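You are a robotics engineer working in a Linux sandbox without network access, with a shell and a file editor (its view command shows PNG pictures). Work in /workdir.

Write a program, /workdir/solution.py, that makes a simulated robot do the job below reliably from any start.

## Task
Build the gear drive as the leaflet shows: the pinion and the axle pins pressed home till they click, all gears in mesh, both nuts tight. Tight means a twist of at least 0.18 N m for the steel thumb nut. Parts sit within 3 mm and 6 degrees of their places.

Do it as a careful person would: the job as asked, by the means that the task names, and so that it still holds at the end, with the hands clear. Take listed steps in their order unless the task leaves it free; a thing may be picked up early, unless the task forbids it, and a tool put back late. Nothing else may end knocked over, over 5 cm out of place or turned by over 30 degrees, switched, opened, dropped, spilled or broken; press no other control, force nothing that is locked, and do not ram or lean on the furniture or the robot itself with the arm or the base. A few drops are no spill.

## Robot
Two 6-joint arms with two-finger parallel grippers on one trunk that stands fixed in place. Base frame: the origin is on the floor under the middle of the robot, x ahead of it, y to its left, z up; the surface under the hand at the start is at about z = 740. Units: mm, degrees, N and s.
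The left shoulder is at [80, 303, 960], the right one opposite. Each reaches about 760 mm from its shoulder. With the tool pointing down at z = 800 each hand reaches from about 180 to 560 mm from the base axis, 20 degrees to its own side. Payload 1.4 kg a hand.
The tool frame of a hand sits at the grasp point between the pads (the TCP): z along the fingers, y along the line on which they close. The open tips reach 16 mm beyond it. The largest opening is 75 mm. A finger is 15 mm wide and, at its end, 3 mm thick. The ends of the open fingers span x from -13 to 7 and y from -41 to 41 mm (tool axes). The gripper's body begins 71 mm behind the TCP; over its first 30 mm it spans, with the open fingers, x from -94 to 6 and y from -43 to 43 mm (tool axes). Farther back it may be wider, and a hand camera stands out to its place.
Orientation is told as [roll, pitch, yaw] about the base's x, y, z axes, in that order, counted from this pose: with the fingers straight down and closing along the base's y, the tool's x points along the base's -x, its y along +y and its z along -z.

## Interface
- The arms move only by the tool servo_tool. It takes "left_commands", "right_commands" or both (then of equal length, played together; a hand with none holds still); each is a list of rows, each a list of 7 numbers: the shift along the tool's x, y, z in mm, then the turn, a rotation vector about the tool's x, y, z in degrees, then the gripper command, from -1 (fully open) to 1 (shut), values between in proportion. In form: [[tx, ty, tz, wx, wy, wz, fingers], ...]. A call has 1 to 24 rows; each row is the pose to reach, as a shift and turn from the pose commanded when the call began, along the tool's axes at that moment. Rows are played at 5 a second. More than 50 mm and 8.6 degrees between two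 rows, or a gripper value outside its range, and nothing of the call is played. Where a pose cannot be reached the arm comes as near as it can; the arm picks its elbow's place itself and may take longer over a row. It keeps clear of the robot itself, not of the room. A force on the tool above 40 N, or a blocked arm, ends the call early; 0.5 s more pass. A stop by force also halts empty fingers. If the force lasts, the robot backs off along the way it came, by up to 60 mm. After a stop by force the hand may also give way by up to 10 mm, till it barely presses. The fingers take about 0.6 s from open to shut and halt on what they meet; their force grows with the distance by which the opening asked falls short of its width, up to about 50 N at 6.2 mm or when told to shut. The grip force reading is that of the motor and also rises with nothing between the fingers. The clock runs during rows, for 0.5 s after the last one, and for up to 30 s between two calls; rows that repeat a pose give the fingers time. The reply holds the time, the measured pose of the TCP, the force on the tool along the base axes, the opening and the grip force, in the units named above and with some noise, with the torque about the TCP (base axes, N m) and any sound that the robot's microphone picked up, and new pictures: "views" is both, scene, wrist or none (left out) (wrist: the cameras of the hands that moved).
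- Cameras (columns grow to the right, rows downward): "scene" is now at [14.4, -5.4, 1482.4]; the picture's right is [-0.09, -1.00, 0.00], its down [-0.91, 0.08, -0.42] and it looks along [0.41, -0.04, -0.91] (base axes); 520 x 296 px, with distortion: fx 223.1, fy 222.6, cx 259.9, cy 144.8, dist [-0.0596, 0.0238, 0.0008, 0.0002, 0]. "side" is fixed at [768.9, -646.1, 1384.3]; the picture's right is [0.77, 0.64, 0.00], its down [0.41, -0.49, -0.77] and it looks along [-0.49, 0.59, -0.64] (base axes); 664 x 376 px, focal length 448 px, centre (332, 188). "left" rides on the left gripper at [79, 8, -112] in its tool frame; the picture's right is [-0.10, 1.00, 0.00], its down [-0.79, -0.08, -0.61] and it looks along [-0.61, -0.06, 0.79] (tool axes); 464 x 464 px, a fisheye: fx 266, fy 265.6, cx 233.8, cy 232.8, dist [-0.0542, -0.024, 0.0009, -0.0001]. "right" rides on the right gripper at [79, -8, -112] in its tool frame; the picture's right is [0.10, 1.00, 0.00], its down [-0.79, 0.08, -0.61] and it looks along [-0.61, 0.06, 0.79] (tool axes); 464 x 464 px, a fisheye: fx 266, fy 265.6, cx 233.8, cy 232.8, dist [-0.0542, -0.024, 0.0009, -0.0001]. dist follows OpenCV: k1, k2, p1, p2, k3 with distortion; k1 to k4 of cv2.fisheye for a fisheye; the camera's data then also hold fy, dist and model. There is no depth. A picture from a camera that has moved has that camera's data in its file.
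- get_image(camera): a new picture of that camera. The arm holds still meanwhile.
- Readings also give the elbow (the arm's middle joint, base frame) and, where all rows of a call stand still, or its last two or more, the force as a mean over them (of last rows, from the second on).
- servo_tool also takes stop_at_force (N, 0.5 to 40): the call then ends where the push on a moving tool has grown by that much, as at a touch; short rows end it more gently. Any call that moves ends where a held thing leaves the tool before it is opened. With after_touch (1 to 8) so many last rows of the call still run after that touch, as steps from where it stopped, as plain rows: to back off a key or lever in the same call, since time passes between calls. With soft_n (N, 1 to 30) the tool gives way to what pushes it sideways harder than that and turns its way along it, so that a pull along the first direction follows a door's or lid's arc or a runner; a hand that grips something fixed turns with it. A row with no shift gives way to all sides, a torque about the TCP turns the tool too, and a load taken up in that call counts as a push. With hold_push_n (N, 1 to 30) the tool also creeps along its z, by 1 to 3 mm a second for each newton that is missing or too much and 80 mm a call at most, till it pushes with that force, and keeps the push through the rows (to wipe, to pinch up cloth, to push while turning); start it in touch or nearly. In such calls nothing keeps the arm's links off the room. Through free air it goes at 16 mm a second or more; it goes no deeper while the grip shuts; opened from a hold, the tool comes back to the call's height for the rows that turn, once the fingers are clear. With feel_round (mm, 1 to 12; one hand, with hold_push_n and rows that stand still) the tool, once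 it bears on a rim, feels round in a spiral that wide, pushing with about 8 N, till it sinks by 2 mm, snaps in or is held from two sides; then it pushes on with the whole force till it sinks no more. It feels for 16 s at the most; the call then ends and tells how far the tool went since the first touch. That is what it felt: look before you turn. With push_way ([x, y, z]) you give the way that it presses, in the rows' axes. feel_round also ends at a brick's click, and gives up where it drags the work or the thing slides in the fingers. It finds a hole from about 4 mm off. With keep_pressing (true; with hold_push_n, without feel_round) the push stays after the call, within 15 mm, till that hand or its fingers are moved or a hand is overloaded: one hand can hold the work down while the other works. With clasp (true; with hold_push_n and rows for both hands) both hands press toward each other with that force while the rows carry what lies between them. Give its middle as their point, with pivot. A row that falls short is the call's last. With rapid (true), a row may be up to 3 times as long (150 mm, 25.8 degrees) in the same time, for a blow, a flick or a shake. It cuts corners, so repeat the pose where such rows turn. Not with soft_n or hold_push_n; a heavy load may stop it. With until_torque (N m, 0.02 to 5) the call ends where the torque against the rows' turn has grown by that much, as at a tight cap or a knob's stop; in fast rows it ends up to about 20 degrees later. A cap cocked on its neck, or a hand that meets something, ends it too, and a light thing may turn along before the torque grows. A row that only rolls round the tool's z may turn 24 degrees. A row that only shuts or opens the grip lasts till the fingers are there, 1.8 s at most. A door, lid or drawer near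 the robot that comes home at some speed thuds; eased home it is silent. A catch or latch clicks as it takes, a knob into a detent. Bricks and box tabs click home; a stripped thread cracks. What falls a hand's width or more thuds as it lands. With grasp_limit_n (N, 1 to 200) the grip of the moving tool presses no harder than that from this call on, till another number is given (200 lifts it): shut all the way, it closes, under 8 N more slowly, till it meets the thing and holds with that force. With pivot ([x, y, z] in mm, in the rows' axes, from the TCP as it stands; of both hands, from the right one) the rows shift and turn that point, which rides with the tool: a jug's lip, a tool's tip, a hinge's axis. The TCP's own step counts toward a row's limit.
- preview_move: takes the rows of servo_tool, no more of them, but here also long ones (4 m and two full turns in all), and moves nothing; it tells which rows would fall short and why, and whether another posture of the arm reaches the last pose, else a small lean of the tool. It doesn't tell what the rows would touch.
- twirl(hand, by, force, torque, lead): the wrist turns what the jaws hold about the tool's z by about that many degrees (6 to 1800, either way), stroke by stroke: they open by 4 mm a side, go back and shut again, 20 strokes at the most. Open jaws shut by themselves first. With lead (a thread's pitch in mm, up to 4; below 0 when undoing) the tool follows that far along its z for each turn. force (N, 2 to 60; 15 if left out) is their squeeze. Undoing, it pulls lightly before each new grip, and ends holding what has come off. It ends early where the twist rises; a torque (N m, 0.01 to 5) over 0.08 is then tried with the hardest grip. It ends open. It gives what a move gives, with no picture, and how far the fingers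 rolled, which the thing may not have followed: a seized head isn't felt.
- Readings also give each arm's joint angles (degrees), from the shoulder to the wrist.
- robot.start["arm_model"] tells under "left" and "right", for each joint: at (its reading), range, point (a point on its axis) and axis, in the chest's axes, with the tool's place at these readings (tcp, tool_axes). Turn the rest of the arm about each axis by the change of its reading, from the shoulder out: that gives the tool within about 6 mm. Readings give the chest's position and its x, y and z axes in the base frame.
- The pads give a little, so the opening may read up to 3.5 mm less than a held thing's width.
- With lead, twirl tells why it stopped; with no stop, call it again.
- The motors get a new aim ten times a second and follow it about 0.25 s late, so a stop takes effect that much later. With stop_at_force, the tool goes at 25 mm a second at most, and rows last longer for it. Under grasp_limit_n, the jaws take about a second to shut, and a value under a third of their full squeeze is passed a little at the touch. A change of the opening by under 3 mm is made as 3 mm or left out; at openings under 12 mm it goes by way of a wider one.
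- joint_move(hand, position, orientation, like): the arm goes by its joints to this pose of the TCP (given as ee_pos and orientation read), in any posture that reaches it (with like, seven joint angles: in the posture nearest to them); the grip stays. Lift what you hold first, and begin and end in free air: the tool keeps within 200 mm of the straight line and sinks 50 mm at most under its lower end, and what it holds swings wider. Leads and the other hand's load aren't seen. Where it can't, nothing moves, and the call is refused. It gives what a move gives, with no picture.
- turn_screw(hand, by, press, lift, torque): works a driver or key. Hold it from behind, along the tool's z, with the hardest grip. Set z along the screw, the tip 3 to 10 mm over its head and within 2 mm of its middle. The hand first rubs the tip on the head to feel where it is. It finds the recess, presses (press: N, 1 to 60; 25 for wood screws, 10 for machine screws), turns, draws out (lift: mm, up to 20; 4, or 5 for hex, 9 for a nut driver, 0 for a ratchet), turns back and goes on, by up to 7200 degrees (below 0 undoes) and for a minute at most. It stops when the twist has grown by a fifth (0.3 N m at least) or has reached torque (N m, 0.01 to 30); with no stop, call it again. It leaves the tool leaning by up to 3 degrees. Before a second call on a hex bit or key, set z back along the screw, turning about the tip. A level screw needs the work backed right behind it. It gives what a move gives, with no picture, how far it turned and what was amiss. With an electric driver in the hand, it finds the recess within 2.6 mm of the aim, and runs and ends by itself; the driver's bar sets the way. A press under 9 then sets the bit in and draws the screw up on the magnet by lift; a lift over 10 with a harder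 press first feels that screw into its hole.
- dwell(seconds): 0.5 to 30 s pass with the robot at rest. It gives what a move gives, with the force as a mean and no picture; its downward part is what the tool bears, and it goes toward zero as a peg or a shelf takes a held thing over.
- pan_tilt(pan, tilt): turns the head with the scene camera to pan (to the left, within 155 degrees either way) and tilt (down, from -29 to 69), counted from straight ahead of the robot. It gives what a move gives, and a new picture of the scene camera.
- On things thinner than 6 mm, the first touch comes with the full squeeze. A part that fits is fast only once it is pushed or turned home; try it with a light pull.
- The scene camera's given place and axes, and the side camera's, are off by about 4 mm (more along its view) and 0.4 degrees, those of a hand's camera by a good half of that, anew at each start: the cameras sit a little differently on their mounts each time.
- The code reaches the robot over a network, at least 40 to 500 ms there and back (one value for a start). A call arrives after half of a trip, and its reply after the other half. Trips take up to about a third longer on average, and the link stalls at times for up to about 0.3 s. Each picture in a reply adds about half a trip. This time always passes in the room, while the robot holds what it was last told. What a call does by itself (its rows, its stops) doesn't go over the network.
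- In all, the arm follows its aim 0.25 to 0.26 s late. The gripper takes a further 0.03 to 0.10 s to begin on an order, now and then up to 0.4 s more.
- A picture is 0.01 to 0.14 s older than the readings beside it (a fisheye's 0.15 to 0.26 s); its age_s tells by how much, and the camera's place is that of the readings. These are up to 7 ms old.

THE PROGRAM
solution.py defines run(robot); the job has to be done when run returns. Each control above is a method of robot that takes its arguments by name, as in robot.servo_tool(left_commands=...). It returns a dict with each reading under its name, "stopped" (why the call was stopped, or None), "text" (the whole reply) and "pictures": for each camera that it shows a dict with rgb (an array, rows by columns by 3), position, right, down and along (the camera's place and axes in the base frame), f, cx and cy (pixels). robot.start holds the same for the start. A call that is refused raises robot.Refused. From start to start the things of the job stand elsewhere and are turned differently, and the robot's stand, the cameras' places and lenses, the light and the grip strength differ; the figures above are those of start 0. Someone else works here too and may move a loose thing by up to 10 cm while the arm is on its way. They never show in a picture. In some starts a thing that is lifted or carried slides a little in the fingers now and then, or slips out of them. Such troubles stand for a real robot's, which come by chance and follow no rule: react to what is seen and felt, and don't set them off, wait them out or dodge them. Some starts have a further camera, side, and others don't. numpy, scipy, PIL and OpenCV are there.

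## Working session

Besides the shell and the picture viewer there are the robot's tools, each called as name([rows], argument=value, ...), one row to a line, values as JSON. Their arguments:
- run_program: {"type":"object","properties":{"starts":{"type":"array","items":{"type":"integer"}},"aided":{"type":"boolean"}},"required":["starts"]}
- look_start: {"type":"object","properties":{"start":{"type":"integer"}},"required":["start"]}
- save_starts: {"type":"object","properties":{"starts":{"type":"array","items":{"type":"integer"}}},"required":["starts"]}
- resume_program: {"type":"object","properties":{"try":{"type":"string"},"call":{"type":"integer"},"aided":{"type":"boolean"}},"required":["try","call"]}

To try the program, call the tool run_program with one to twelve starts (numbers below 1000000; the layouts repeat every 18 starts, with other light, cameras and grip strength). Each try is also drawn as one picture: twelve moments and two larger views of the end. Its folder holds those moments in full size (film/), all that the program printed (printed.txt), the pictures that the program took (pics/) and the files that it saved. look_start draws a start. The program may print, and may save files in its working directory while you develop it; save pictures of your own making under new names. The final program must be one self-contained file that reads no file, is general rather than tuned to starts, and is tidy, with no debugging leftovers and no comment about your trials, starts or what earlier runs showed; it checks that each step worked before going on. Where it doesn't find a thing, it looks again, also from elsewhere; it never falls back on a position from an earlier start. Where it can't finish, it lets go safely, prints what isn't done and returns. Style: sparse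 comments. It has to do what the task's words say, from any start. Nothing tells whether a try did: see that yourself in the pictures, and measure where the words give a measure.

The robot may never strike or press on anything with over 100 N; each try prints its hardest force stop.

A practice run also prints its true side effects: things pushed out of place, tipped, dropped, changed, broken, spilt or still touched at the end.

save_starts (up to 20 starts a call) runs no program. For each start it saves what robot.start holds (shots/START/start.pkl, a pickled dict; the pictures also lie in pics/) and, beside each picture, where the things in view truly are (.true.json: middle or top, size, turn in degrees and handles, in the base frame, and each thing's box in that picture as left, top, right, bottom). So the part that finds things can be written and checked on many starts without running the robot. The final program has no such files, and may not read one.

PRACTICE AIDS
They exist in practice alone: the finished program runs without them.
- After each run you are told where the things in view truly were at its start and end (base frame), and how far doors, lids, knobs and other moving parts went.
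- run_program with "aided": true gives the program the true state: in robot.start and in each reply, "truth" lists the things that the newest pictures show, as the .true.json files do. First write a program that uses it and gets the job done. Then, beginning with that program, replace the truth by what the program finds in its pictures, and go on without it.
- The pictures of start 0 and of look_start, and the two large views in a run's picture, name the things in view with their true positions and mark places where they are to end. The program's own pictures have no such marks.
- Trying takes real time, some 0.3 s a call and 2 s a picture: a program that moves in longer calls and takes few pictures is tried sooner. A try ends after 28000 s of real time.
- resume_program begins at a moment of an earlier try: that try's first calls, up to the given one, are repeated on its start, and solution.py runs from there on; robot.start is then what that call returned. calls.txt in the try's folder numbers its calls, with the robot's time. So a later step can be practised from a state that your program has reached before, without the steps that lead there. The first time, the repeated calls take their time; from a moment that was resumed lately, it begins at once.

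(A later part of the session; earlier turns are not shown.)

```bash
cd /workdir && ls && wc -l src/*.py dev/*.py && cat dev/build.sh && cat src/a_geometry.py src/b_edges.py
```

```text
dev
pics
runs
shots
solution.py
src
start0
v
   98 src/a_geometry.py
   80 src/b_edges.py
  179 src/c_view.py
   75 src/d_shapes.py
  118 src/e_chain.py
  154 src/f_arm.py
   51 src/g_room.py
   33 src/h_find.py
  156 src/i_bench.py
   13 dev/c1.py
   37 dev/c2.py
   30 dev/c3.py
   35 dev/c4.py
   12 dev/c5.py
   88 dev/core0.py
   18 dev/e1.py
   31 dev/e2.py
   28 dev/e3.py
   11 dev/e4.py
   38 dev/e5.py
   28 dev/e6.py
   29 dev/explore_base.py
   17 dev/geo0.py
   27 dev/kin0.py
   29 dev/ld.py
   33 dev/lib.py
   16 dev/sheet.py
   50 dev/t1.py
   36 dev/t2.py
   13 dev/t3.py
   25 dev/t4.py
   13 dev/t5.py
   12 dev/t6.py
   49 dev/t7.py
   43 dev/wrap.py
   24 dev/x1.py
   12 dev/x2.py
 1741 total
#!/bin/bash
cd /workdir; cat src/[a-z]_*.py > solution.py; for f in "$@"; do cat dev/$f.py >> solution.py; done; python3 -c "import ast;ast.parse(open('solution.py').read())"
"""Builds the gear drive of the leaflet.

All places are in the frame of the base plate: x along it toward the red dot,
y away from the robot, z up from the mat. Lengths are in mm, joints in degrees.
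"""
from dataclasses import dataclass, field

import cv2
import numpy as np
from scipy.spatial.transform import Rotation

UP = np.array([0.0, 0.0, 1.0])
FINGERS_DOWN = np.diag([-1.0, 1.0, -1.0, 1.0])


class Trouble(Exception):
    """A step did not work."""


# ---------------------------------------------------------------- geometry

def frame(at=(0, 0, 0), turn=(0, 0, 0)):
    """Poses from places and rotation vectors in degrees, one or many."""
    at, turn = np.broadcast_arrays(np.array(at, float), np.array(turn, float))
    pose = np.tile(np.eye(4), at.shape[:-1] + (1, 1))
    turns = Rotation.from_rotvec(np.radians(turn).reshape(-1, 3)).as_matrix()
    pose[..., :3, :3] = turns.reshape(at.shape + (3,))
    pose[..., :3, 3] = at
    return pose


def twist(six):
    six = np.asarray(six, float)
    return frame(six[..., :3], six[..., 3:6])


def untwist(pose):
    turn = Rotation.from_matrix(pose[..., :3, :3].reshape(-1, 3, 3)).as_rotvec(degrees=True)
    return np.concatenate([pose[..., :3, 3], turn.reshape(pose.shape[:-2] + (3,))], -1)


def spin(degrees):
    return frame(turn=np.multiply.outer(degrees, UP))


def inverse(pose):
    return np.linalg.inv(pose)


def moved(pose, points):
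    points = np.asarray(points, float)
    if pose.ndim == 2:
        return points @ pose[:3, :3].T + pose[:3, 3]
    return points @ pose[..., :3, :3].swapaxes(-1, -2) + pose[..., None, :3, 3]


def norm(vectors):
    return np.linalg.norm(vectors, axis=-1)


def unit(vectors):
    vectors = np.asarray(vectors, float)
    return vectors / (norm(vectors)[..., None] + 1e-12)


def radial(degrees):
    angle = np.radians(degrees)
    return np.stack([np.cos(angle), np.sin(angle), 0 * angle], -1)


def heading(pose):
    return np.degrees(np.arctan2(pose[..., 1, 0], pose[..., 0, 0]))


def lean(pose):
    return np.degrees(np.arccos(np.clip(pose[..., 2, 2], -1, 1)))


def wrapped(degrees, period=360):
    return (degrees + period / 2) % period - period / 2


def grid(*axes):
    return np.stack(np.meshgrid(*axes, indexing='ij'), -1).reshape(-1, len(axes)).astype(float)


def blocked(points, eye, cylinders):
    """Which points are hidden from the eye by upright cylinders (x, y, radius, foot, top)."""
    if not len(cylinders):
        return np.zeros(len(points), bool)
    x, y, radius, foot, top = np.asarray(cylinders, float).T
    ray = eye - points
    rise = np.where(abs(ray[:, 2:]) < 1e-6, 1e-6, ray[:, 2:])
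    a, b = (foot + 0.1 - points[:, 2:]) / rise, (top - 0.1 - points[:, 2:]) / rise
    enter, leave = np.maximum(np.minimum(a, b), 0), np.minimum(np.maximum(a, b), 1)
    off, way = points[:, None, :2] - np.c_[x, y], ray[:, None, :2]
    nearest = np.clip(-(off * way).sum(2) / ((way * way).sum(2) + 1e-9), enter, leave)
    return ((leave > enter) & (norm(off + nearest[..., None] * way) < radius - 0.1)).any(1)


# ---------------------------------------------------------------- edge models
# An edge point is a row of 12: place, tangent, outward way, and the colour step
# from outside to inside (zero where any step will do).

ANY = (0, 0, 0)
LIGHT = (0.45, 0.45, 0.45)
DARK = (-0.45, -0.45, -0.45)
PALE = (0, 1, 0)
GREY = (-1.3, -0.3, 1.8)
RED = (0.6, -0.9, 0)
YELLOW = (0.2, 0.6, -1)
ORANGE = (0.9, -0.3, -0.8)
BLUE = (-0.8, 0, 0.8)
WOOD = (1.2, 0, -0.8)


def edge_rows(places, tangents, outward, step):
    places = np.asarray(places, float)
    return np.hstack([np.broadcast_to(np.asarray(a, float), places.shape)
                      for a in (places, tangents, outward, step)])


def arc(centre, radius, step=ANY, first=0, last=360, gap=1.2):
    count = max(5, int(radius * np.radians(last - first) / gap))
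    out = radial(first + (np.arange(count) + 0.5) * (last - first) / count)
    return edge_rows(np.array(centre) + radius * out, np.cross(UP, out), out, step)


def line(a, b, outward, step=ANY, gap=2.0):
    a, b = np.array(a, float), np.array(b, float)
    count = max(1, int(norm(b - a) / gap))
    return edge_rows(a + np.outer((np.arange(count) + 0.5) / count, b - a), unit(b - a), outward, step)


def outline(corners, height, step=ANY, gap=2.0):
    """The edges along corners that run counterclockwise."""
    corners = np.c_[corners, np.full(len(corners), height)]
    return np.vstack([line(a, b, np.cross(unit(b - a), UP), step, gap)
                      for a, b in zip(corners, corners[1:])])


def facing(edges, eye):
    return ((eye - edges[:, :3]) * edges[:, 6:9]).sum(1) > 0


def top_rim(edges, eye, crease=LIGHT):
    """A top's outline: where its wall shows, it is only a crease."""
    edges[facing(edges, eye), 9:] = crease
    return edges


def flanks(centre, radius, foot, top, eye, step):
    way = eye[:2] - centre
    half = np.degrees(np.arccos(min(1, radius / norm(way))))
    middle = np.degrees(np.arctan2(way[1], way[0]))
    return np.vstack([line(np.r_[centre, foot] + radius * out, np.r_[centre, top] + radius * out, out, step, 1.2)
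                      for out in radial(middle + np.array([-half, half]))])


def drum(centre, radius, foot, top, eye, step, crease=LIGHT):
    low = arc((*centre, foot), radius, step)
    return np.vstack([top_rim(arc((*centre, top), radius, step), eye, crease), low[facing(low, eye)],
                      flanks(centre, radius, foot, top, eye, step)])


def cog(teeth, radius, foot, top, eye, step):
    pitch = 360 / teeth
    profile = [(radius - TOOTH['depth'], -TOOTH['root']), (radius, -TOOTH['tip']),
               (radius, TOOTH['tip']), (radius - TOOTH['depth'], TOOTH['root'])]
    corners = np.vstack([moved(spin(pitch * k), np.c_[profile, np.zeros(4)]) for k in range(teeth + 1)])
    rim = outline(corners[:4 * teeth + 1, :2], top, step, 2.0)
    low = outline(corners[:4 * teeth + 1, :2], foot, step, 2.0)
    toward = (unit(low[:, :2]) * unit(eye[:2] - low[:, :2])).sum(1) > 0.5
    low = low[toward & facing(low, eye) & (norm(low[:, :2]) > radius - 2)]
    return np.vstack([top_rim(rim, eye), low])


TOOTH = dict(depth=4.5, root=2.0, tip=0.6)
```

```bash
cd /workdir && cat src/c_view.py src/d_shapes.py
```

```text
# ---------------------------------------------------------------- pictures

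MAT_COLOUR = np.array([140, 121, 98], np.float32)


def finger_thickness(depth):
    return np.interp(depth, (0, 27, 60), (2.9, 7.9, 22.1))


def finger_back(depth):
    return -7.2 - 0.81 * depth


def finger_edges(opening):
    rows = []
    for s in (-1, 1):
        front = [(6.5, s * (opening / 2 + finger_thickness(d)), 16 - d) for d in (3, 27, 55)]
        back = [(finger_back(d), s * (opening / 2 + 0.06 + 0.034 * d), 16 - d) for d in (4, 55)]
        rows += [line(a, b, (0, s, 0), DARK) for a, b in zip(front, front[1:])]
        rows += [line(*back, (0, -s, 0), DARK, 3),
                 line((4, s * opening / 2, 16), (-5, s * opening / 2, 16), (0, -s, 0), DARK, 1.2),
                 line((6.5, s * (opening / 2 + 1), 16), (6.5, s * (opening / 2 + 2), 16), UP, DARK, 0.3)]
    return np.vstack(rows)


def in_gripper(points, opening, margin):
    x, y, z = np.moveaxis(points, -1, 0)
    depth = np.clip(16 - z, 0, 60)
    side = abs(y) - opening / 2
    finger = ((z < 16 + margin) & (x < 7 + margin) & (x > finger_back(depth) - margin)
              & (side > -margin) & (side < finger_thickness(depth) + margin))
    return finger | ((z < -58) & (x < 10) & (abs(y) < 60))


def sample(image, pixels):
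    flat = pixels.reshape(-1, 2).astype(np.float32)
    padded = np.pad(flat, ((0, 1024 - len(flat) % 1024), (0, 0))).reshape(-1, 1024, 2)
    values = cv2.remap(image, padded, None, cv2.INTER_LINEAR, borderMode=cv2.BORDER_REPLICATE)
    return values.reshape(-1, *image.shape[2:])[:len(flat)].reshape(pixels.shape[:-1] + image.shape[2:])


class View:
    """A picture with its lens, its pose and what the hand hides in it."""

    def __init__(self, picture):
        self.rgb = picture['rgb'].astype(np.float32)
        self.size = np.array(self.rgb.shape[1::-1])
        self.focal = np.array([picture['f'], picture.get('fy', picture['f'])])
        self.centre = np.array([picture['cx'], picture['cy']])
        self.fisheye = picture.get('model') == 'fisheye'
        self.dist = np.array(picture.get('dist', np.zeros(5)), float)
        axes = np.array([picture['right'], picture['down'], picture['along']], float).T
        self.pose = frame(picture['position'], Rotation.from_matrix(axes).as_rotvec(degrees=True))
        self.mount = None
        self.opening = 75.0
        self.held = []
        self.blurs = {}

    def pixels(self, points):
        """Pixels of points given in the camera's frame."""
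        x, y, z = np.moveaxis(points, -1, 0)
        k = self.dist
        if self.fisheye:
            r = np.hypot(x, y) + 1e-9
            angle = np.minimum(np.arctan2(r, z), 1.3)
            s = angle * angle
            scale = angle * (1 + s * (k[0] + s * (k[1] + s * (k[2] + s * k[3])))) / r
            return np.stack([x * scale, y * scale], -1) * self.focal + self.centre
        x, y = x / np.maximum(z, 1e-3), y / np.maximum(z, 1e-3)
        s = np.minimum(x * x + y * y, 4)
        scale = 1 + s * (k[0] + s * (k[1] + s * k[4]))
        bent = [x * scale + 2 * k[2] * x * y + k[3] * (s + 2 * x * x),
                y * scale + 2 * k[3] * x * y + k[2] * (s + 2 * y * y)]
        return np.stack(bent, -1) * self.focal + self.centre

    def shows(self, points, margin=1.5):
        """Which points of the camera's frame are in the picture and not behind the hand."""
        pixels = self.pixels(points)
        seen = ((pixels > 4) & (pixels < self.size - 5)).all(-1) & (points[..., 2] > 0)
        if self.fisheye:
            seen &= norm(pixels - self.centre) < 0.92 * self.focal[0]
        if self.mount is None:
            return seen
        near = points[seen]
        steps = np.minimum(np.arange(50, 190, 2.5), norm(near)[:, None] - 2)
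        rays = moved(self.mount, unit(near)[:, None] * steps[..., None])
        free = ~in_gripper(rays, self.opening, margin).any(1)
        for pose, cylinders in self.held:
            to_part = inverse(pose) @ self.mount
            free &= ~blocked(moved(to_part, near), to_part[:3, 3], cylinders)
        seen[seen] = free
        return seen

    def blurred(self, sigma):
        if sigma not in self.blurs:
            self.blurs[sigma] = cv2.GaussianBlur(self.rgb, (0, 0), sigma)
        return self.blurs[sigma]

    def balance(self, mat_points):
        """Scales the colours so that the mat looks the same in every picture."""
        points = moved(inverse(self.pose), mat_points)
        colours = sample(self.blurred(1.0), self.pixels(points[self.shows(points, 5)])) + 1
        if len(colours) >= 20:
            green = colours[:, 1:2]
            self.rgb = self.rgb * (MAT_COLOUR / np.median(colours / green, 0) / np.median(green)).astype(np.float32)
            self.blurs = {}


def probe(view, pixels, normals, steps, reach, span):
    """How far along each normal the best colour step lies, and how strong it is."""
    pace = max(0.5, span / 2)
    half = int(round(span / pace))
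    count = int(np.ceil(reach / pace)) + 1 + half
    offsets = np.arange(-count, count + 1) * pace
    places = pixels[:, None] + offsets[:, None] * normals[:, None]
    profile = sample(view.blurred(max(0.8, span / 2)), places)
    change = profile[:, :-2 * half] - profile[:, 2 * half:]
    offsets = offsets[half + 1:-half - 1]
    score = np.where(steps.any(1)[:, None], (change * steps[:, None]).sum(2), 0.7 * norm(change))
    before, here, after = score[:, :-2], score[:, 1:-1], score[:, 2:]
    peaks = np.where((here >= before) & (here > after), np.maximum(here, 0), 0)
    best = np.argmax(np.sqrt(peaks) * np.exp(-0.5 * (offsets / reach) ** 2), 1)
    before, here, after = (a[np.arange(len(best)), best] for a in (before, peaks, after))
    between = np.clip(0.5 * (before - after) / np.minimum(before - 2 * here + after, -1e-6), -0.5, 0.5)
    return offsets[best] + pace * between, here


@dataclass
class Fit:
    values: np.ndarray
    cov: np.ndarray
    edges: np.ndarray
    hits: np.ndarray

    @property
    def share(self):
        return self.hits.sum() / max(len(self.hits), 12)


def fit(view, model, place, cov, start=None, reach=None, margin=1.5):
    """Moves a model till its edges lie on the picture's.

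    place(values) is the model's pose in the camera's frame; the values are
    expected near zero with covariance cov. One more unknown, the width that
    blur adds to every shape, is fitted along with them.
    """
    count = len(cov)
    values = np.r_[np.zeros(count) if start is None else start, 0.0]
    prior = np.diag(np.r_[np.zeros(count), 0.2 ** -2])
    prior[:count, :count] = np.linalg.inv(cov)
    nudges = np.vstack([np.zeros(count), 1e-3 * np.eye(count)])
    if reach is None:
        pose = place(values[:count])
        points = model(inverse(pose)[:3, 3], True)[:, :3]
        tried = view.pixels(moved(place(values[:count] + np.vstack([nudges[0], np.linalg.cholesky(cov).T])), points))
        reach = np.clip(2 * np.median(norm(norm(tried[1:] - tried[0]).T)), 3, 35)
    for reach in [*np.geomspace(reach, 2, 2 + int(2.2 * np.log(reach / 2))), 2]:
        pose = place(values[:count])
        edges = model(inverse(pose)[:3, 3], reach > 5)
        edges = edges[view.shows(moved(pose, edges[:, :3]), margin)]
        if len(edges) < 6:
            return Fit(np.zeros(count), cov, edges, np.zeros(len(edges), bool))
        pixels, along, out = (view.pixels(moved(pose, edges[:, :3] + 0.1 * way))
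                              for way in (0, edges[:, 3:6], edges[:, 6:9]))
        normals = unit(along - pixels)[:, ::-1] * (-1, 1)
        normals *= np.where(((out - pixels) * normals).sum(1) < 0, -1, 1)[:, None]
        shift, strength = probe(view, pixels, normals, edges[:, 9:], reach, np.clip(reach / 4, 1, 4))
        goal = (pixels * normals).sum(1) + shift
        trust = np.where(strength > 4, np.minimum(strength / 20, 1), 0)
        for scale in (0.7 * reach, 0.4 * reach, max(0.25 * reach, 0.5)):
            tried = (view.pixels(moved(place(values[:count] + nudges), edges[:, :3])) * normals).sum(2)
            miss = tried[0] + values[count] - goal
            slopes = np.c_[(tried[1:] - tried[0]).T / 1e-3, np.ones(len(miss))]
            weight = trust / (1 + (miss / scale) ** 2) ** 2 / (2 * scale) ** 2
            precision = slopes.T @ (slopes * weight[:, None]) + prior
            values = values - np.linalg.solve(precision, slopes.T @ (weight * miss) + prior @ values)
    return Fit(values[:count], np.linalg.inv(precision)[:count, :count], edges, (trust > 0) & (abs(miss) < 0.8))


# ---------------------------------------------------------------- the things

DECK = 10.0
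SOCKET_TOP = 24.0
SOCKETS = (0.0, -36.6, -73.2)
RING = 50.4
STUDS = (-115.0, 115.0)
STUD_TOP = 93.0
HOLDERS = (200.0, 250.0, 300.0)
MAT = grid(np.arange(-400, 401, 20), np.arange(-180, 191, 20), [0])
MAT = MAT[(abs(MAT[:, 0]) > 150) | (abs(MAT[:, 1]) > 65)]


class Plate:
    cylinders = [(x, 0, 9, DECK, SOCKET_TOP) for x in SOCKETS] + [(x, 0, 4, DECK, STUD_TOP) for x in STUDS]

    def edges(self, eye, coarse):
        rows = [arc((114.3, -28, DECK), 4.6, RED)]
        for s in (-1, 1):
            rows += [line((-118, 45 * s, DECK), (118, 45 * s, DECK), (0, s, 0), PALE, 3),
                     line((130 * s, -33, DECK), (130 * s, 33, DECK), (s, 0, 0), PALE, 3)]
        for k, corner in enumerate([(118, 33), (-118, 33), (-118, -33), (118, -33)]):
            rows.append(arc((*corner, DECK), 12, PALE, 90 * k, 90 * k + 90, 2.5))
        rims = [arc((x, 0, SOCKET_TOP - 0.2), 9, GREY, gap=1.5) for x in SOCKETS]
        rims += [arc((RING, 0, DECK + 8.1), radius, GREY, 52, 308, 2) for radius in (30.85, 25.15)]
        rims[-1][:, 6:9] *= -1
        rims = np.vstack(rims)
        if coarse:
            rows.append(rims[~facing(rims, eye)])
        else:
            rows += [top_rim(rims, eye)] + [arc((x, 0, SOCKET_TOP - 0.2), 4.25, DARK, gap=1.5) for x in SOCKETS]
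        edges = np.vstack(rows)
        return edges[~blocked(edges[:, :3], eye, self.cylinders)]


class Round:
    """A part that stands on its axis, as levels of (radius, foot, top, teeth)."""

    def __init__(self, name, step, bore, levels, crease=LIGHT):
        self.name, self.step, self.bore, self.levels, self.crease = name, step, bore, levels, crease
        self.height = levels[-1][2]
        self.radius = max(level[0] for level in levels)
        self.teeth = levels[0][3]
        self.cylinders = [(0, 0, radius - (3 if teeth else 0), foot, top) for radius, foot, top, teeth in levels]

    def edges(self, eye, coarse):
        rows = []
        for radius, foot, top, teeth in self.levels:
            if teeth and foot > 0:
                continue
            if teeth and not coarse:
                rows.append(cog(teeth, radius, foot, top, eye, self.step))
            else:
                rows.append(drum((0, 0), radius - (2 if teeth else 0), foot, top, eye, self.step, self.crease))
        if self.bore and not coarse:
            rows.append(arc((0, 0, self.height), self.bore, DARK))
        edges = np.vstack(rows)
        edges = edges[~blocked(edges[:, :3], eye, self.cylinders)]
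        before_itself = blocked(edges[:, :3], 2 * edges[:, :3] - eye, self.cylinders)
        edges[before_itself & (edges[:, 9:] == self.step).all(1), 9:] = ANY
        return edges[edges[:, 9:].any(1)] if coarse and any(self.step) else edges


PINION = Round('white pinion', LIGHT, 0, [(12, 0, 10, 10), (7, 10, 19, 0)])
PIN = Round('axle pin', ANY, 0, [(4, 0, 69, 0)], ANY)
HOLDER = Round('pin holder', WOOD, 0, [(12, 0, 12, 0)])
SPACERS = [Round(f'{colour} spacer', step, 4.4, [(7, 0, height, 0)])
           for colour, step, height in (('yellow', YELLOW, 12), ('orange', ORANGE, 20), ('blue', BLUE, 28))]
GEARS = [Round('yellow gear', YELLOW, 4.3, [(28, 0, 6, 26), (12, 6, 16, 10), (7, 16, 32, 0)]),
         Round('orange gear', ORANGE, 4.3, [(28, 0, 6, 26), (12, 6, 16, 10), (7, 16, 24, 0)]),
         Round('blue gear', BLUE, 4.3, [(28, 0, 6, 26), (16, 13, 16, 0)])]
SLEEVE = Round('black sleeve', DARK, 4.6, [(8, 0, 59, 0)])
NUT = Round('thumb nut', GREY, 3.5, [(13.25, 4, 13, 0)], ANY)
```

```bash
cd /workdir && cat src/e_chain.py src/f_arm.py
```

```text
# ---------------------------------------------------------------- kinematics

# Spread of what the motors do not know: the plate's pose, each joint's offset and
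# its sag under load, the hand's seat, and each joint's play.
ERRORS = np.array([8, 8, 8, 0.4, 0.4, 1] + [2.5] * 6 + [0.01, 0.3, 0.3, 0.5, 0.5, 0.01]
                  + [3, 3, 3, 0.7, 0.7, 0.01] + [0.1] * 6)
PLAY = slice(24, 30)
LINK_WEIGHTS = np.array([0, 12, 9, 4.5, 4, 5]) / 1000


class Chain:
    """The six joints of an arm, and what has been learnt of their errors."""

    def __init__(self, model, chest):
        self.turning = [i for i, (low, high) in enumerate(model['range']) if high > low]
        self.zero, self.limits, points, axes = (np.array(model[key], float)[self.turning]
                                                for key in ('at', 'range', 'point', 'axis'))
        self.points, self.axes = points + chest, unit(axes)
        hand_turn = Rotation.from_matrix(np.array(model['tool_axes']).T).as_rotvec(degrees=True)
        self.hand = frame(np.array(model['tcp']) + chest, hand_turn)
        self.screws = np.zeros((6, 4, 4))
        self.screws[:, :3, :3] = np.cross(self.axes[:, None], np.eye(3)).swapaxes(1, 2)
        self.screws[:, :3, 3] = np.cross(self.points, self.axes)
        self.squares = self.screws @ self.screws
        self.stand = np.eye(4)
        self.errors = np.zeros(len(ERRORS))
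        self.cov = np.diag(ERRORS ** 2)
        self.last_seen = self.zero

    def links(self, joints):
        """The hand's pose as the motors read it, with each joint's point and axis."""
        angles = np.radians(joints - self.zero)[..., None, None]
        poses = np.eye(4) + np.sin(angles) * self.screws + (1 - np.cos(angles)) * self.squares
        for i in range(1, 6):
            poses[..., i, :, :] = poses[..., i - 1, :, :] @ poses[..., i, :, :]
        turns = poses[..., :3, :3]
        return (poses[..., 5, :, :] @ self.hand,
                (turns @ self.points[..., None])[..., 0] + poses[..., :3, 3],
                (turns @ self.axes[..., None])[..., 0])

    def read(self, joints):
        return self.links(joints)[0]

    def pose(self, joints, errors=None):
        """The hand's true pose over the plate."""
        errors = self.errors if errors is None else errors
        hand, points, axes = self.links(joints)
        middles = (points + np.concatenate([points[..., 1:, :], hand[..., None, :3, 3]], -2)) / 2
        beyond = np.triu(np.ones((6, 6))) * LINK_WEIGHTS
        moments = beyond @ middles - beyond.sum(1)[:, None] * points
        loads = (np.cross(UP, moments) * axes).sum(-1)
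        true = joints + errors[..., 6:12] + errors[..., 12:18] * loads + errors[..., PLAY]
        return twist(errors[..., :6]) @ self.stand @ self.read(true) @ twist(errors[..., 18:24])

    def jacobian(self, joints, true=True):
        """Shift (mm) and turn (degrees) of the hand for a degree of each joint."""
        hand, points, axes = self.links(joints)
        shifts = np.radians(np.cross(axes, hand[..., None, :3, 3] - points))
        turn = self.stand[:3, :3] if true else np.eye(3)
        return np.concatenate([shifts @ turn.T, axes @ turn.T], -1).swapaxes(-1, -2)

    def solve(self, goal, joints, true=True):
        """Joints that bring the hand to goal, and whether they do."""
        joints = np.broadcast_to(joints, goal.shape[:-2] + (6,))
        weights = np.array([1, 1, 1, 4, 4, 4.0])
        low, high = self.limits.T
        for _ in range(25):
            pose = self.pose(joints) if true else self.read(joints)
            miss = untwist(goal @ inverse(pose))
            miss[..., :3] = goal[..., :3, 3] - pose[..., :3, 3]
            miss *= weights
            if norm(miss).max() < 0.02:
                break
            slopes = self.jacobian(joints, true) * weights[:, None]
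            across = slopes.swapaxes(-1, -2)
            step = np.linalg.solve(across @ slopes + 0.01 * np.eye(6), across @ miss[..., None])[..., 0]
            step *= np.minimum(1, 20 / (abs(step).max(-1, keepdims=True) + 1e-9))
            joints = np.clip(joints + step, np.maximum(low, [-180, -180, 20, -180, -180, -180]), high)
        return joints, norm(miss) < 0.2

    def reach(self, goal):
        """Like solve from any posture, and with room left in every joint."""
        local = inverse(self.stand) @ goal
        way = local[..., :2, 3] - self.points[0, :2]
        azimuth = np.degrees(np.arctan2(way[..., 1], way[..., 0]))
        roll = wrapped(azimuth - np.degrees(np.arctan2(-local[..., 0, 1], local[..., 1, 1])))
        mirror = self.axes[0, 2]
        seed = np.stack(np.broadcast_arrays(mirror * azimuth, 30, 95, 30, 90, mirror * np.clip(roll, -110, 110)), -1)
        joints, solved = self.solve(goal, seed)
        return joints, solved & self.roomy(joints)

    def roomy(self, joints):
        low, high = self.limits.T
        return ((joints > low + 6) & (joints < high - 6)).all(-1) & (joints[..., 2] > 33)

    def loosen(self, joints):
        """Forgets the play of the joints that have moved since the last look."""
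        kept = np.ones(len(ERRORS))
        kept[PLAY] = 0.95 * np.exp(-abs(joints - self.last_seen) / 15)
        self.errors = self.errors * kept
        self.cov = self.cov * np.outer(kept, kept) + np.diag((1 - kept ** 2) * ERRORS ** 2)
        self.last_seen = joints

    def doubt(self, joints, mount):
        """How the errors move the camera, and the covariance of its pose."""
        nudges = np.vstack([np.zeros(len(ERRORS)), 1e-3 * np.eye(len(ERRORS))])
        cameras = self.pose(joints, self.errors + nudges) @ mount
        slopes = untwist(inverse(cameras[0]) @ cameras[1:]).T / 1e-3
        return slopes, slopes @ self.cov @ slopes.T + np.diag([0.1] * 3 + [0.03] * 3) ** 2

    def learn(self, joints, mount, shift, cov):
        """Takes in where a picture shows the camera to be."""
        slopes, before = self.doubt(joints, mount)
        gain = self.cov @ slopes.T @ np.linalg.inv(before)
        self.errors = self.errors + gain @ shift
        self.cov = self.cov - gain @ (before - cov) @ gain.T


# ---------------------------------------------------------------- moving an arm

RUN_UP = np.array([0.7, 1.0, 1.0, 1.3, 1.3, 1.3])
STIFFNESS = np.radians([80, 80, 80, 15, 10, 10])


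class Arm:
    """Moves a hand by its joints, allowing for their friction."""

    def __init__(self, robot, side):
        self.robot, self.side = robot, side
        self.chain = Chain(robot.start['arm_model'][side], np.array(robot.start['chest position']))
        self.take(robot.start)
        self.aim = self.joints
        self.grip = -1.0
        self.lags = np.array([[-0.3, -1.3, -0.63, -0.85, -0.73, -0.7], [0.3, 1.1, 0.63, 0.85, 0.73, 0.7]])
        self.mount = inverse(self.chain.read(self.joints)) @ View(robot.start['pictures'][side]).pose
        self.mount_cov = np.diag([1.5, 1.5, 2.5, 0.2, 0.2, 0.2]) ** 2
        self.held = None

    @property
    def pose(self):
        return self.chain.pose(self.joints)

    def take(self, reply):
        def value(name):
            return np.array(reply[f'{self.side}_{name}'], float)

        turn = Rotation.from_euler('xyz', value('orientation'), degrees=True).as_rotvec(degrees=True)
        reading = frame(value('ee_pos'), turn) @ FINGERS_DOWN
        self.joints = self.chain.solve(reading, value('joint angles')[self.chain.turning], true=False)[0]
        self.opening = float(value('opening'))
        force = value('mean force' if f'{self.side}_mean force' in reply else 'ft_force')
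        self.force = self.chain.stand[:3, :3] @ force
        self.torque = self.chain.stand[:3, :3] @ value('torque')
        self.reply = reply

    def jump(self, joints):
        """A move by the joints, after which the commanded pose is known again."""
        pose = self.chain.read(joints)
        like = np.zeros(7)
        like[self.chain.turning] = joints
        angles = Rotation.from_matrix((pose @ FINGERS_DOWN)[:3, :3]).as_euler('xyz', degrees=True)
        self.take(self.robot.joint_move(hand=self.side, position=pose[:3, 3].tolist(),
                                        orientation=angles.tolist(), like=like.tolist()))
        self.aim = np.array(joints, float)

    def play(self, commands, opening=None, hold=2, look=False, **options):
        """Commands these joints, a row each; long steps are divided."""
        if opening is not None:
            self.grip = float(np.clip(1 - opening / 37.5, -1, 1))
        low, high = self.chain.limits.T
        path = [self.aim]
        for goal in np.clip(np.reshape(commands, (-1, 6)), low + 0.5, high - 0.5):
            step = untwist(inverse(self.chain.read(path[-1])) @ self.chain.read(goal))
            count = int(max(norm(step[:3]) / 42, norm(step[3:]) / 7.5, abs(goal - path[-1]).max() / 9)) + 1
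            path += list(np.linspace(path[-1], goal, count + 1)[1:])
        path = path[1:] + [path[-1]] * hold
        for part in np.array_split(path, -(-len(path) // 24)):
            path = path[len(part):]
            rows = untwist(inverse(self.chain.read(self.aim)) @ self.chain.read(part))
            if look and not path:
                options['views'] = 'wrist'
            commands = {f'{self.side}_commands': np.c_[rows, np.full(len(rows), self.grip)].tolist()}
            self.take(self.robot.servo_tool(**commands, **options))
            self.aim = part[-1]
            remarks = [key for key in self.reply if 'out of reach' in key]
            if self.reply['stopped'] or remarks:
                why = self.reply['stopped'] or remarks[0]
                self.jump(self.joints)
                raise Trouble(f'the {self.side} arm was stopped: {why}')

    def lag(self, ways):
        return np.where(ways > 0, self.lags[1], np.where(ways < 0, self.lags[0], self.lags.mean(0)))

    def follow(self, path, free=True, **options):
        """Leads each joint along the path by its lag; in free air, notes the lag at the end."""
        path = np.reshape(path, (-1, 6))
        steps = np.diff(np.vstack([self.joints, path]), axis=0)
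        idle = abs(path - self.joints).max(0) < 0.2
        ways, commands = np.zeros(6), []
        for joints, step in zip(path, steps):
            ways = np.where(idle, 0, np.where(abs(step) > 0.01, np.sign(step), ways))
            commands.append(joints + self.lag(ways))
        before = self.joints
        self.play(commands, **options)
        if free:
            last = abs(steps[-3:].sum(0))
            for i in np.flatnonzero((last > 0.5) & (last < 4) & (abs(path - before).max(0) > 0.5)):
                way = int(ways[i] > 0)
                self.lags[way, i] += 0.4 * np.clip(self.aim[i] - self.joints[i] - self.lags[way, i], -0.6, 0.6)

    def straight(self, start, goal, pace):
        """Joints along a straight line between two poses, slower toward its end."""
        shift = goal[:3, 3] - start[:3, 3]
        turn = untwist(goal @ inverse(start))[3:]
        length = max(norm(shift), 4 * norm(turn), 1)
        left = [0.0]
        while left[-1] < length:
            left.append(left[-1] + min(pace, 3 + 0.35 * left[-1]))
        shares = 1 - np.array(left[-2::-1]) / left[-1]
        poses = frame(turn=np.outer(shares, turn)) @ start
        poses[:, :3, 3] = start[:3, 3] + np.outer(shares, shift)
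        path, solved = self.chain.solve(poses, self.joints)
        if not solved.all():
            raise Trouble(f'the {self.side} arm cannot follow a straight line there')
        return path

    def glide(self, goal, pace=12, **options):
        self.follow(self.straight(self.pose, goal, pace), **options)

    def rise(self, height, pace=12, **options):
        self.glide(frame(height * UP) @ self.pose, pace, **options)

    def sinking(self, joints):
        """How the joints turn while the hand sinks by a millimetre."""
        return np.linalg.solve(self.chain.jacobian(joints), [0, 0, -1, 0, 0, 0])

    def run_up(self, joints):
        """A short path to these joints that loads them the way a descent will."""
        sink = self.sinking(joints)
        ways = np.where(abs(sink) > 0.01, np.sign(sink), np.where(joints >= self.joints, 1, -1))
        back = ways * np.maximum(RUN_UP, 8 * abs(sink))
        return joints - np.outer([1, 1, 0.66, 0.33, 0], back)

    def settle(self, goal, **options):
        joints, solved = self.chain.solve(goal, self.joints)
        if not solved:
            raise Trouble(f'the {self.side} arm does not reach there')
        self.follow(self.run_up(joints), **options)

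    def view(self):
        """The hand camera's picture of the last call, or a new one."""
        if self.side not in self.reply.get('pictures', {}):
            self.play([], look=True)
        view = View(self.reply['pictures'][self.side])
        self.chain.loosen(self.joints)
        view.pose, view.mount, view.opening = self.pose @ self.mount, self.mount, self.opening
        if self.held:
            view.held = [(self.held.pose, self.held.shape.cylinders)]
        view.balance(MAT)
        return view

    def fit_mount(self, view):
        """Finds the camera's place on the hand from the open fingers."""
        view.mount = None
        found = fit(view, lambda eye, coarse: finger_edges(self.opening),
                    lambda values: inverse(self.mount @ twist(values)), self.mount_cov, reach=8)
        if found.share > 0.5:
            self.mount, self.mount_cov = self.mount @ twist(found.values), found.cov
        view.pose, view.mount = self.pose @ self.mount, self.mount
        return found.share > 0.5
```

```bash
cd /workdir && cat src/g_room.py src/h_find.py src/i_bench.py
```

```text
# ---------------------------------------------------------------- keeping clear

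def box_points(low, high, gap):
    axes = [np.linspace(a, b, int(np.ceil((b - a) / gap)) + 1) for a, b in zip(low, high)]
    points = grid(*axes)
    return points[((points == low) | (points == high)).any(1)]


def hand_points(opening):
    """Points on the fingers, the gripper's body, the camera and the wrist."""
    points = [box_points((-94, -43, -101), (6, 43, -71), 15), box_points((64, -24, -136), (106, 24, -100), 14),
              box_points((-80, -36, -240), (-8, 36, -120), 36), box_points((0, -15, -165), (80, 15, -135), 30)]
    for depth in np.r_[0:40:5, 40:88:8]:
        inner, outer = opening / 2, opening / 2 + finger_thickness(depth)
        ring = box_points((finger_back(depth), inner, 0), (7, outer, 0), 5 + depth / 12)
        ring = ring[(ring[:, 0] == 7) | (ring[:, 1] == inner) | (ring[:, 1] == outer)] + (16 - depth) * UP
        points += [ring, ring * (1, -1, 1)]
    return np.vstack(points)


def box_gap(points, low, high):
    outside = np.maximum(low - points, points - high)
    return norm(np.maximum(outside, 0)) + np.minimum(outside.max(-1), 0)


def cylinder_gap(points, cylinders):
    x, y, radius, foot, top = np.asarray(cylinders, float).T
    side = np.hypot(points[..., :1] - x, points[..., 1:2] - y) - radius
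    end = np.maximum(foot - points[..., 2:], points[..., 2:] - top)
    return (np.hypot(np.maximum(side, 0), np.maximum(end, 0)) + np.minimum(np.maximum(side, end), 0)).min(-1)


def room_gap(points, stand):
    """Room between points and the plate, the leaflet and the robot's plinth."""
    x, y, z = np.moveaxis(points, -1, 0)
    leaflet = np.maximum(0.86 * (245 - y) + 0.51 * z, abs(x) - 215)
    in_robot = moved(inverse(stand), points)
    return np.minimum.reduce([box_gap(points, (-142, -57, -5), (142, 57, DECK)), leaflet - 10,
                              box_gap(in_robot, (-80, -410, 780), (153, 410, 895)) - 10])


def extent(shape):
    x, y, radius, _, top = np.asarray(shape.cylinders, float).T
    return np.hypot(np.hypot(x, y) + radius, top).max()


def surface(shape):
    return np.vstack([(x, y, z) + radius * radial(np.arange(0, 360, 30))
                      for x, y, radius, foot, top in shape.cylinders for z in (foot, top)])


# ---------------------------------------------------------------- finding things

def find_plate(view, table):
    """The plate's pose in the robot's frame, from a picture of the head's camera."""
    pace = 4.0
    xs, ys = np.arange(60, 800, pace), np.arange(-500, 500, pace)
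    points = moved(inverse(view.pose), grid(xs, ys, [table + DECK])).reshape(len(xs), len(ys), 3)
    top = sample(view.blurred(0.7), view.pixels(points))
    top /= np.median(top, (0, 1)) / MAT_COLOUR
    best = (0, None)
    for yaw in range(0, 360, 4):
        cells = grid(np.arange(-42, 43) * pace, np.arange(-42, 43) * pace, [0])
        x, y, _ = moved(spin(-yaw), cells).T
        model = np.where(((abs(x) < 130) & (abs(y) < 45))[:, None], (225, 195, 135), MAT_COLOUR)
        grey = (abs(np.hypot(x - RING, y) - 28) < 3.5) & (x < RING + 20)
        model[grey | (np.hypot(x[:, None] - SOCKETS, y[:, None]).min(1) < 9)] = 120
        mask = ((abs(x) < 160) & (abs(y) < 80)).reshape(85, 85)
        model = (model.reshape(85, 85, 3) - model[mask.ravel()].mean(0)) * mask[..., None]
        match = cv2.matchTemplate(top, model.astype(np.float32), cv2.TM_CCORR)
        inside = mask.astype(np.float32)
        sums = np.dstack([cv2.matchTemplate(top[..., k], inside, cv2.TM_CCORR) for k in range(3)])
        spread = cv2.matchTemplate((top ** 2).sum(2), inside, cv2.TM_CCORR) - (sums ** 2).sum(2) / mask.sum()
        _, score, _, (j, i) = cv2.minMaxLoc(match / np.sqrt(np.maximum(spread, 1e5) * (model ** 2).sum()))
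        if score > best[0]:
            best = (score, frame((xs[i + 42], ys[j + 42], table), yaw * UP))
    score, rough = best
    if score < 0.55:
        return None
    found = fit(view, Plate().edges, lambda values: inverse(view.pose) @ rough @ twist(values),
                np.diag([8, 8, 15, 0.05, 0.05, 3]) ** 2, reach=4)
    return rough @ twist(found.values) if found.share > 0.4 else None


# ---------------------------------------------------------------- the workplace

HOME = np.array([-35, -8, 104, 76, 90, 0.0])


def hand_pose(at, yaw, tilt):
    """The hand with its camera behind it, looking toward yaw, and its fingers swung ahead by tilt."""
    return frame(at) @ spin(yaw) @ frame(turn=np.multiply.outer(tilt, (0, -1, 0))) @ FINGERS_DOWN


@dataclass(eq=False)
class Thing:
    shape: object
    pose: np.ndarray
    fitted: bool = False

    def gap(self, points):
        return cylinder_gap(moved(inverse(self.pose), points.reshape(-1, 3)), self.shape.cylinders).reshape(points.shape[:-1])


class Bench:
    """Both arms and what is known of the things before them."""

    def __init__(self, robot):
        self.robot = robot
        self.arms = [Arm(robot, 'left'), Arm(robot, 'right')]
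        self.plate = Thing(Plate(), np.eye(4), True)
        self.things = []
        self.random = np.random.default_rng(0)

    def gap(self, arm, poses, opening, without=(), load=None):
        """The least room round the hand in each of these poses, the mat aside."""
        points = hand_points(opening)
        if load:
            points = np.vstack([points, moved(load.pose, surface(load.shape))])
        points = moved(np.reshape(poses, (-1, 4, 4)), points)
        gaps = room_gap(points, arm.chain.stand)
        for thing in [self.plate] + self.things:
            if thing not in without:
                near = (norm(points - thing.pose[:3, 3]) < extent(thing.shape) + 25)
                gaps[near] = np.minimum(gaps[near], thing.gap(points[near]))
        return np.minimum(gaps.min(1), 25)

    def lowest(self, arm, poses, opening=None):
        points = hand_points(arm.opening if opening is None else opening)
        if arm.held:
            points = np.vstack([points, moved(arm.held.pose, surface(arm.held.shape))])
        return moved(poses, points)[..., 2].min(-1)

    def way_up(self, arm, joints, floor):
        """Joints that lift the hand and its load above floor, straight up as far as that goes."""
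        path, pose = [joints], arm.chain.pose(joints)
        heights = np.arange(20, floor - self.lowest(arm, pose) + 20, 20)
        if len(heights):
            for higher, solved in zip(*arm.chain.solve(frame(np.outer(heights, UP)) @ pose, joints)):
                if not (solved and higher[2] > 28):
                    break
                path.append(higher)
        while self.lowest(arm, arm.chain.pose(path[-1])) < floor - 1 and len(path) < 30:
            path.append(np.minimum(path[-1] + (0, -3, 0, 3, 0, 0), arm.chain.limits[:, 1] - 3))
        return path

    def travel(self, arm, goal, settle=False, **options):
        """Moves to these joints over everything that stands in the way."""
        ending = arm.run_up(goal) if settle else [goal]
        opening = max(arm.opening, options.get('opening') or 0)
        for floor in (0, 60, 115, 160, 210):
            up, down = self.way_up(arm, arm.joints, floor), self.way_up(arm, ending[0], floor)
            count = int(abs(down[-1] - up[-1]).max() / 1.5) + 2
            across = arm.chain.pose(np.linspace(up[-1], down[-1], count))
            if min(self.gap(arm, across, opening, load=arm.held).min(), self.lowest(arm, across).min()) > 16:
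                break
        else:
            raise Trouble(f'there is no free way for the {arm.side} arm')
        shares = (1 - np.cos(np.linspace(0, np.pi, count // 4 + 2)[1:, None])) / 2
        arm.follow(up[1:] + list(up[-1] + shares * (down[-1] - up[-1])) + down[-2::-1] + list(ending[1:]),
                   free=settle, **options)

    def park(self, arm):
        if abs(arm.joints - HOME).max() > 5:
            self.travel(arm, HOME, hold=0)
            arm.jump(HOME)

    def use(self, arm):
        for other in self.arms:
            if other is not arm:
                self.park(other)

    def unhidden(self, thing, edges, eye):
        """The edges of a thing that no other thing hides."""
        for other in [self.plate] + self.things:
            if other is not thing:
                to_other = inverse(other.pose) @ thing.pose
                wider = np.array(other.shape.cylinders, float) + (0, 0, 1, 0, 0.5)
                edges = edges[~blocked(moved(to_other, edges[:, :3]), moved(to_other, eye), wider)]
        return edges

    def sight_plate(self, arm, view):
        """Corrects the arm's model by where the picture shows the plate."""
        cov = arm.chain.doubt(arm.joints, arm.mount)[1]
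        vague = np.trace(cov[:3, :3]) > 30
        for attempt in range(8 if vague else 1):
            start = self.random.multivariate_normal(np.zeros(6), cov) if attempt else None
            found = fit(view, lambda eye, coarse: self.unhidden(self.plate, Plate().edges(eye, coarse), eye),
                        lambda values: inverse(view.pose @ twist(values)), cov, start)
            if found.share > 0.65 and found.hits.sum() > (120 if vague else 40):
                arm.chain.learn(arm.joints, arm.mount, found.values, found.cov)
                view.pose = arm.pose @ arm.mount
                return True
        return False

    def viewpoints(self, arm, spots, tilts, height):
        """Joints from which the hand's camera sees one of these spots."""
        options = grid(range(len(spots)), np.arange(0, 360, 20), tilts)
        poses = hand_pose((0, 0, height), options[:, 1], options[:, 2])
        eyes, ways = moved(poses, arm.mount[None, :3, 3])[:, 0], poses[:, :3, :3] @ (-0.26, 0, 0.97)
        seen = eyes - ways * eyes[:, 2:] / ways[:, 2:]
        poses[:, :2, 3] = np.array(spots, float)[options[:, 0].astype(int), :2] - seen[:, :2]
        joints, good = arm.chain.reach(poses)
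        good[good] = (self.gap(arm, poses[good], 75) > 20) & (self.lowest(arm, poses[good], 75) > height - 45)
        return joints[good], options[good]

    def find_stand(self):
        for arm in self.arms:
            arm.jump(HOME)
        for pan, tilt in ((0, 60), (15, 55), (-15, 55), (0, 45), (0, 68)):
            plate = find_plate(View(self.robot.pan_tilt(pan=pan, tilt=tilt)['pictures']['scene']), 745)
            if plate is not None:
                for arm in self.arms:
                    arm.chain.stand = inverse(plate)
                return
        raise Trouble('the base plate is not to be seen')

    def calibrate(self, arm):
        """Looks at the plate from the postures in which the arm's model is least sure."""
        self.use(arm)
        seen = 0
        for attempt in range(12):
            if seen < 2:
                joints, options = self.viewpoints(arm, [(0, 0)], (10, 25), 170)
                order = np.argsort(abs(wrapped(options[:, 1] - 90)) + abs(joints[:, 5]) / 2 + options[:, 2])
                goal = joints[order[attempt % len(order)]]
            else:
                joints, _ = self.viewpoints(arm, [(-50, 0), (50, 0)], (-15, 0, 20, 40), 135)
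                goal = max(joints, key=lambda q: np.linalg.slogdet(arm.chain.doubt(q, arm.mount)[1])[1])
            self.travel(arm, goal, look=True, opening=75)
            view = arm.view()
            if attempt < 3:
                arm.fit_mount(view)
            seen += self.sight_plate(arm, view)
            if seen == 8:
                return
        if seen < 4:
            raise Trouble(f'the {arm.side} camera does not find the plate')
```

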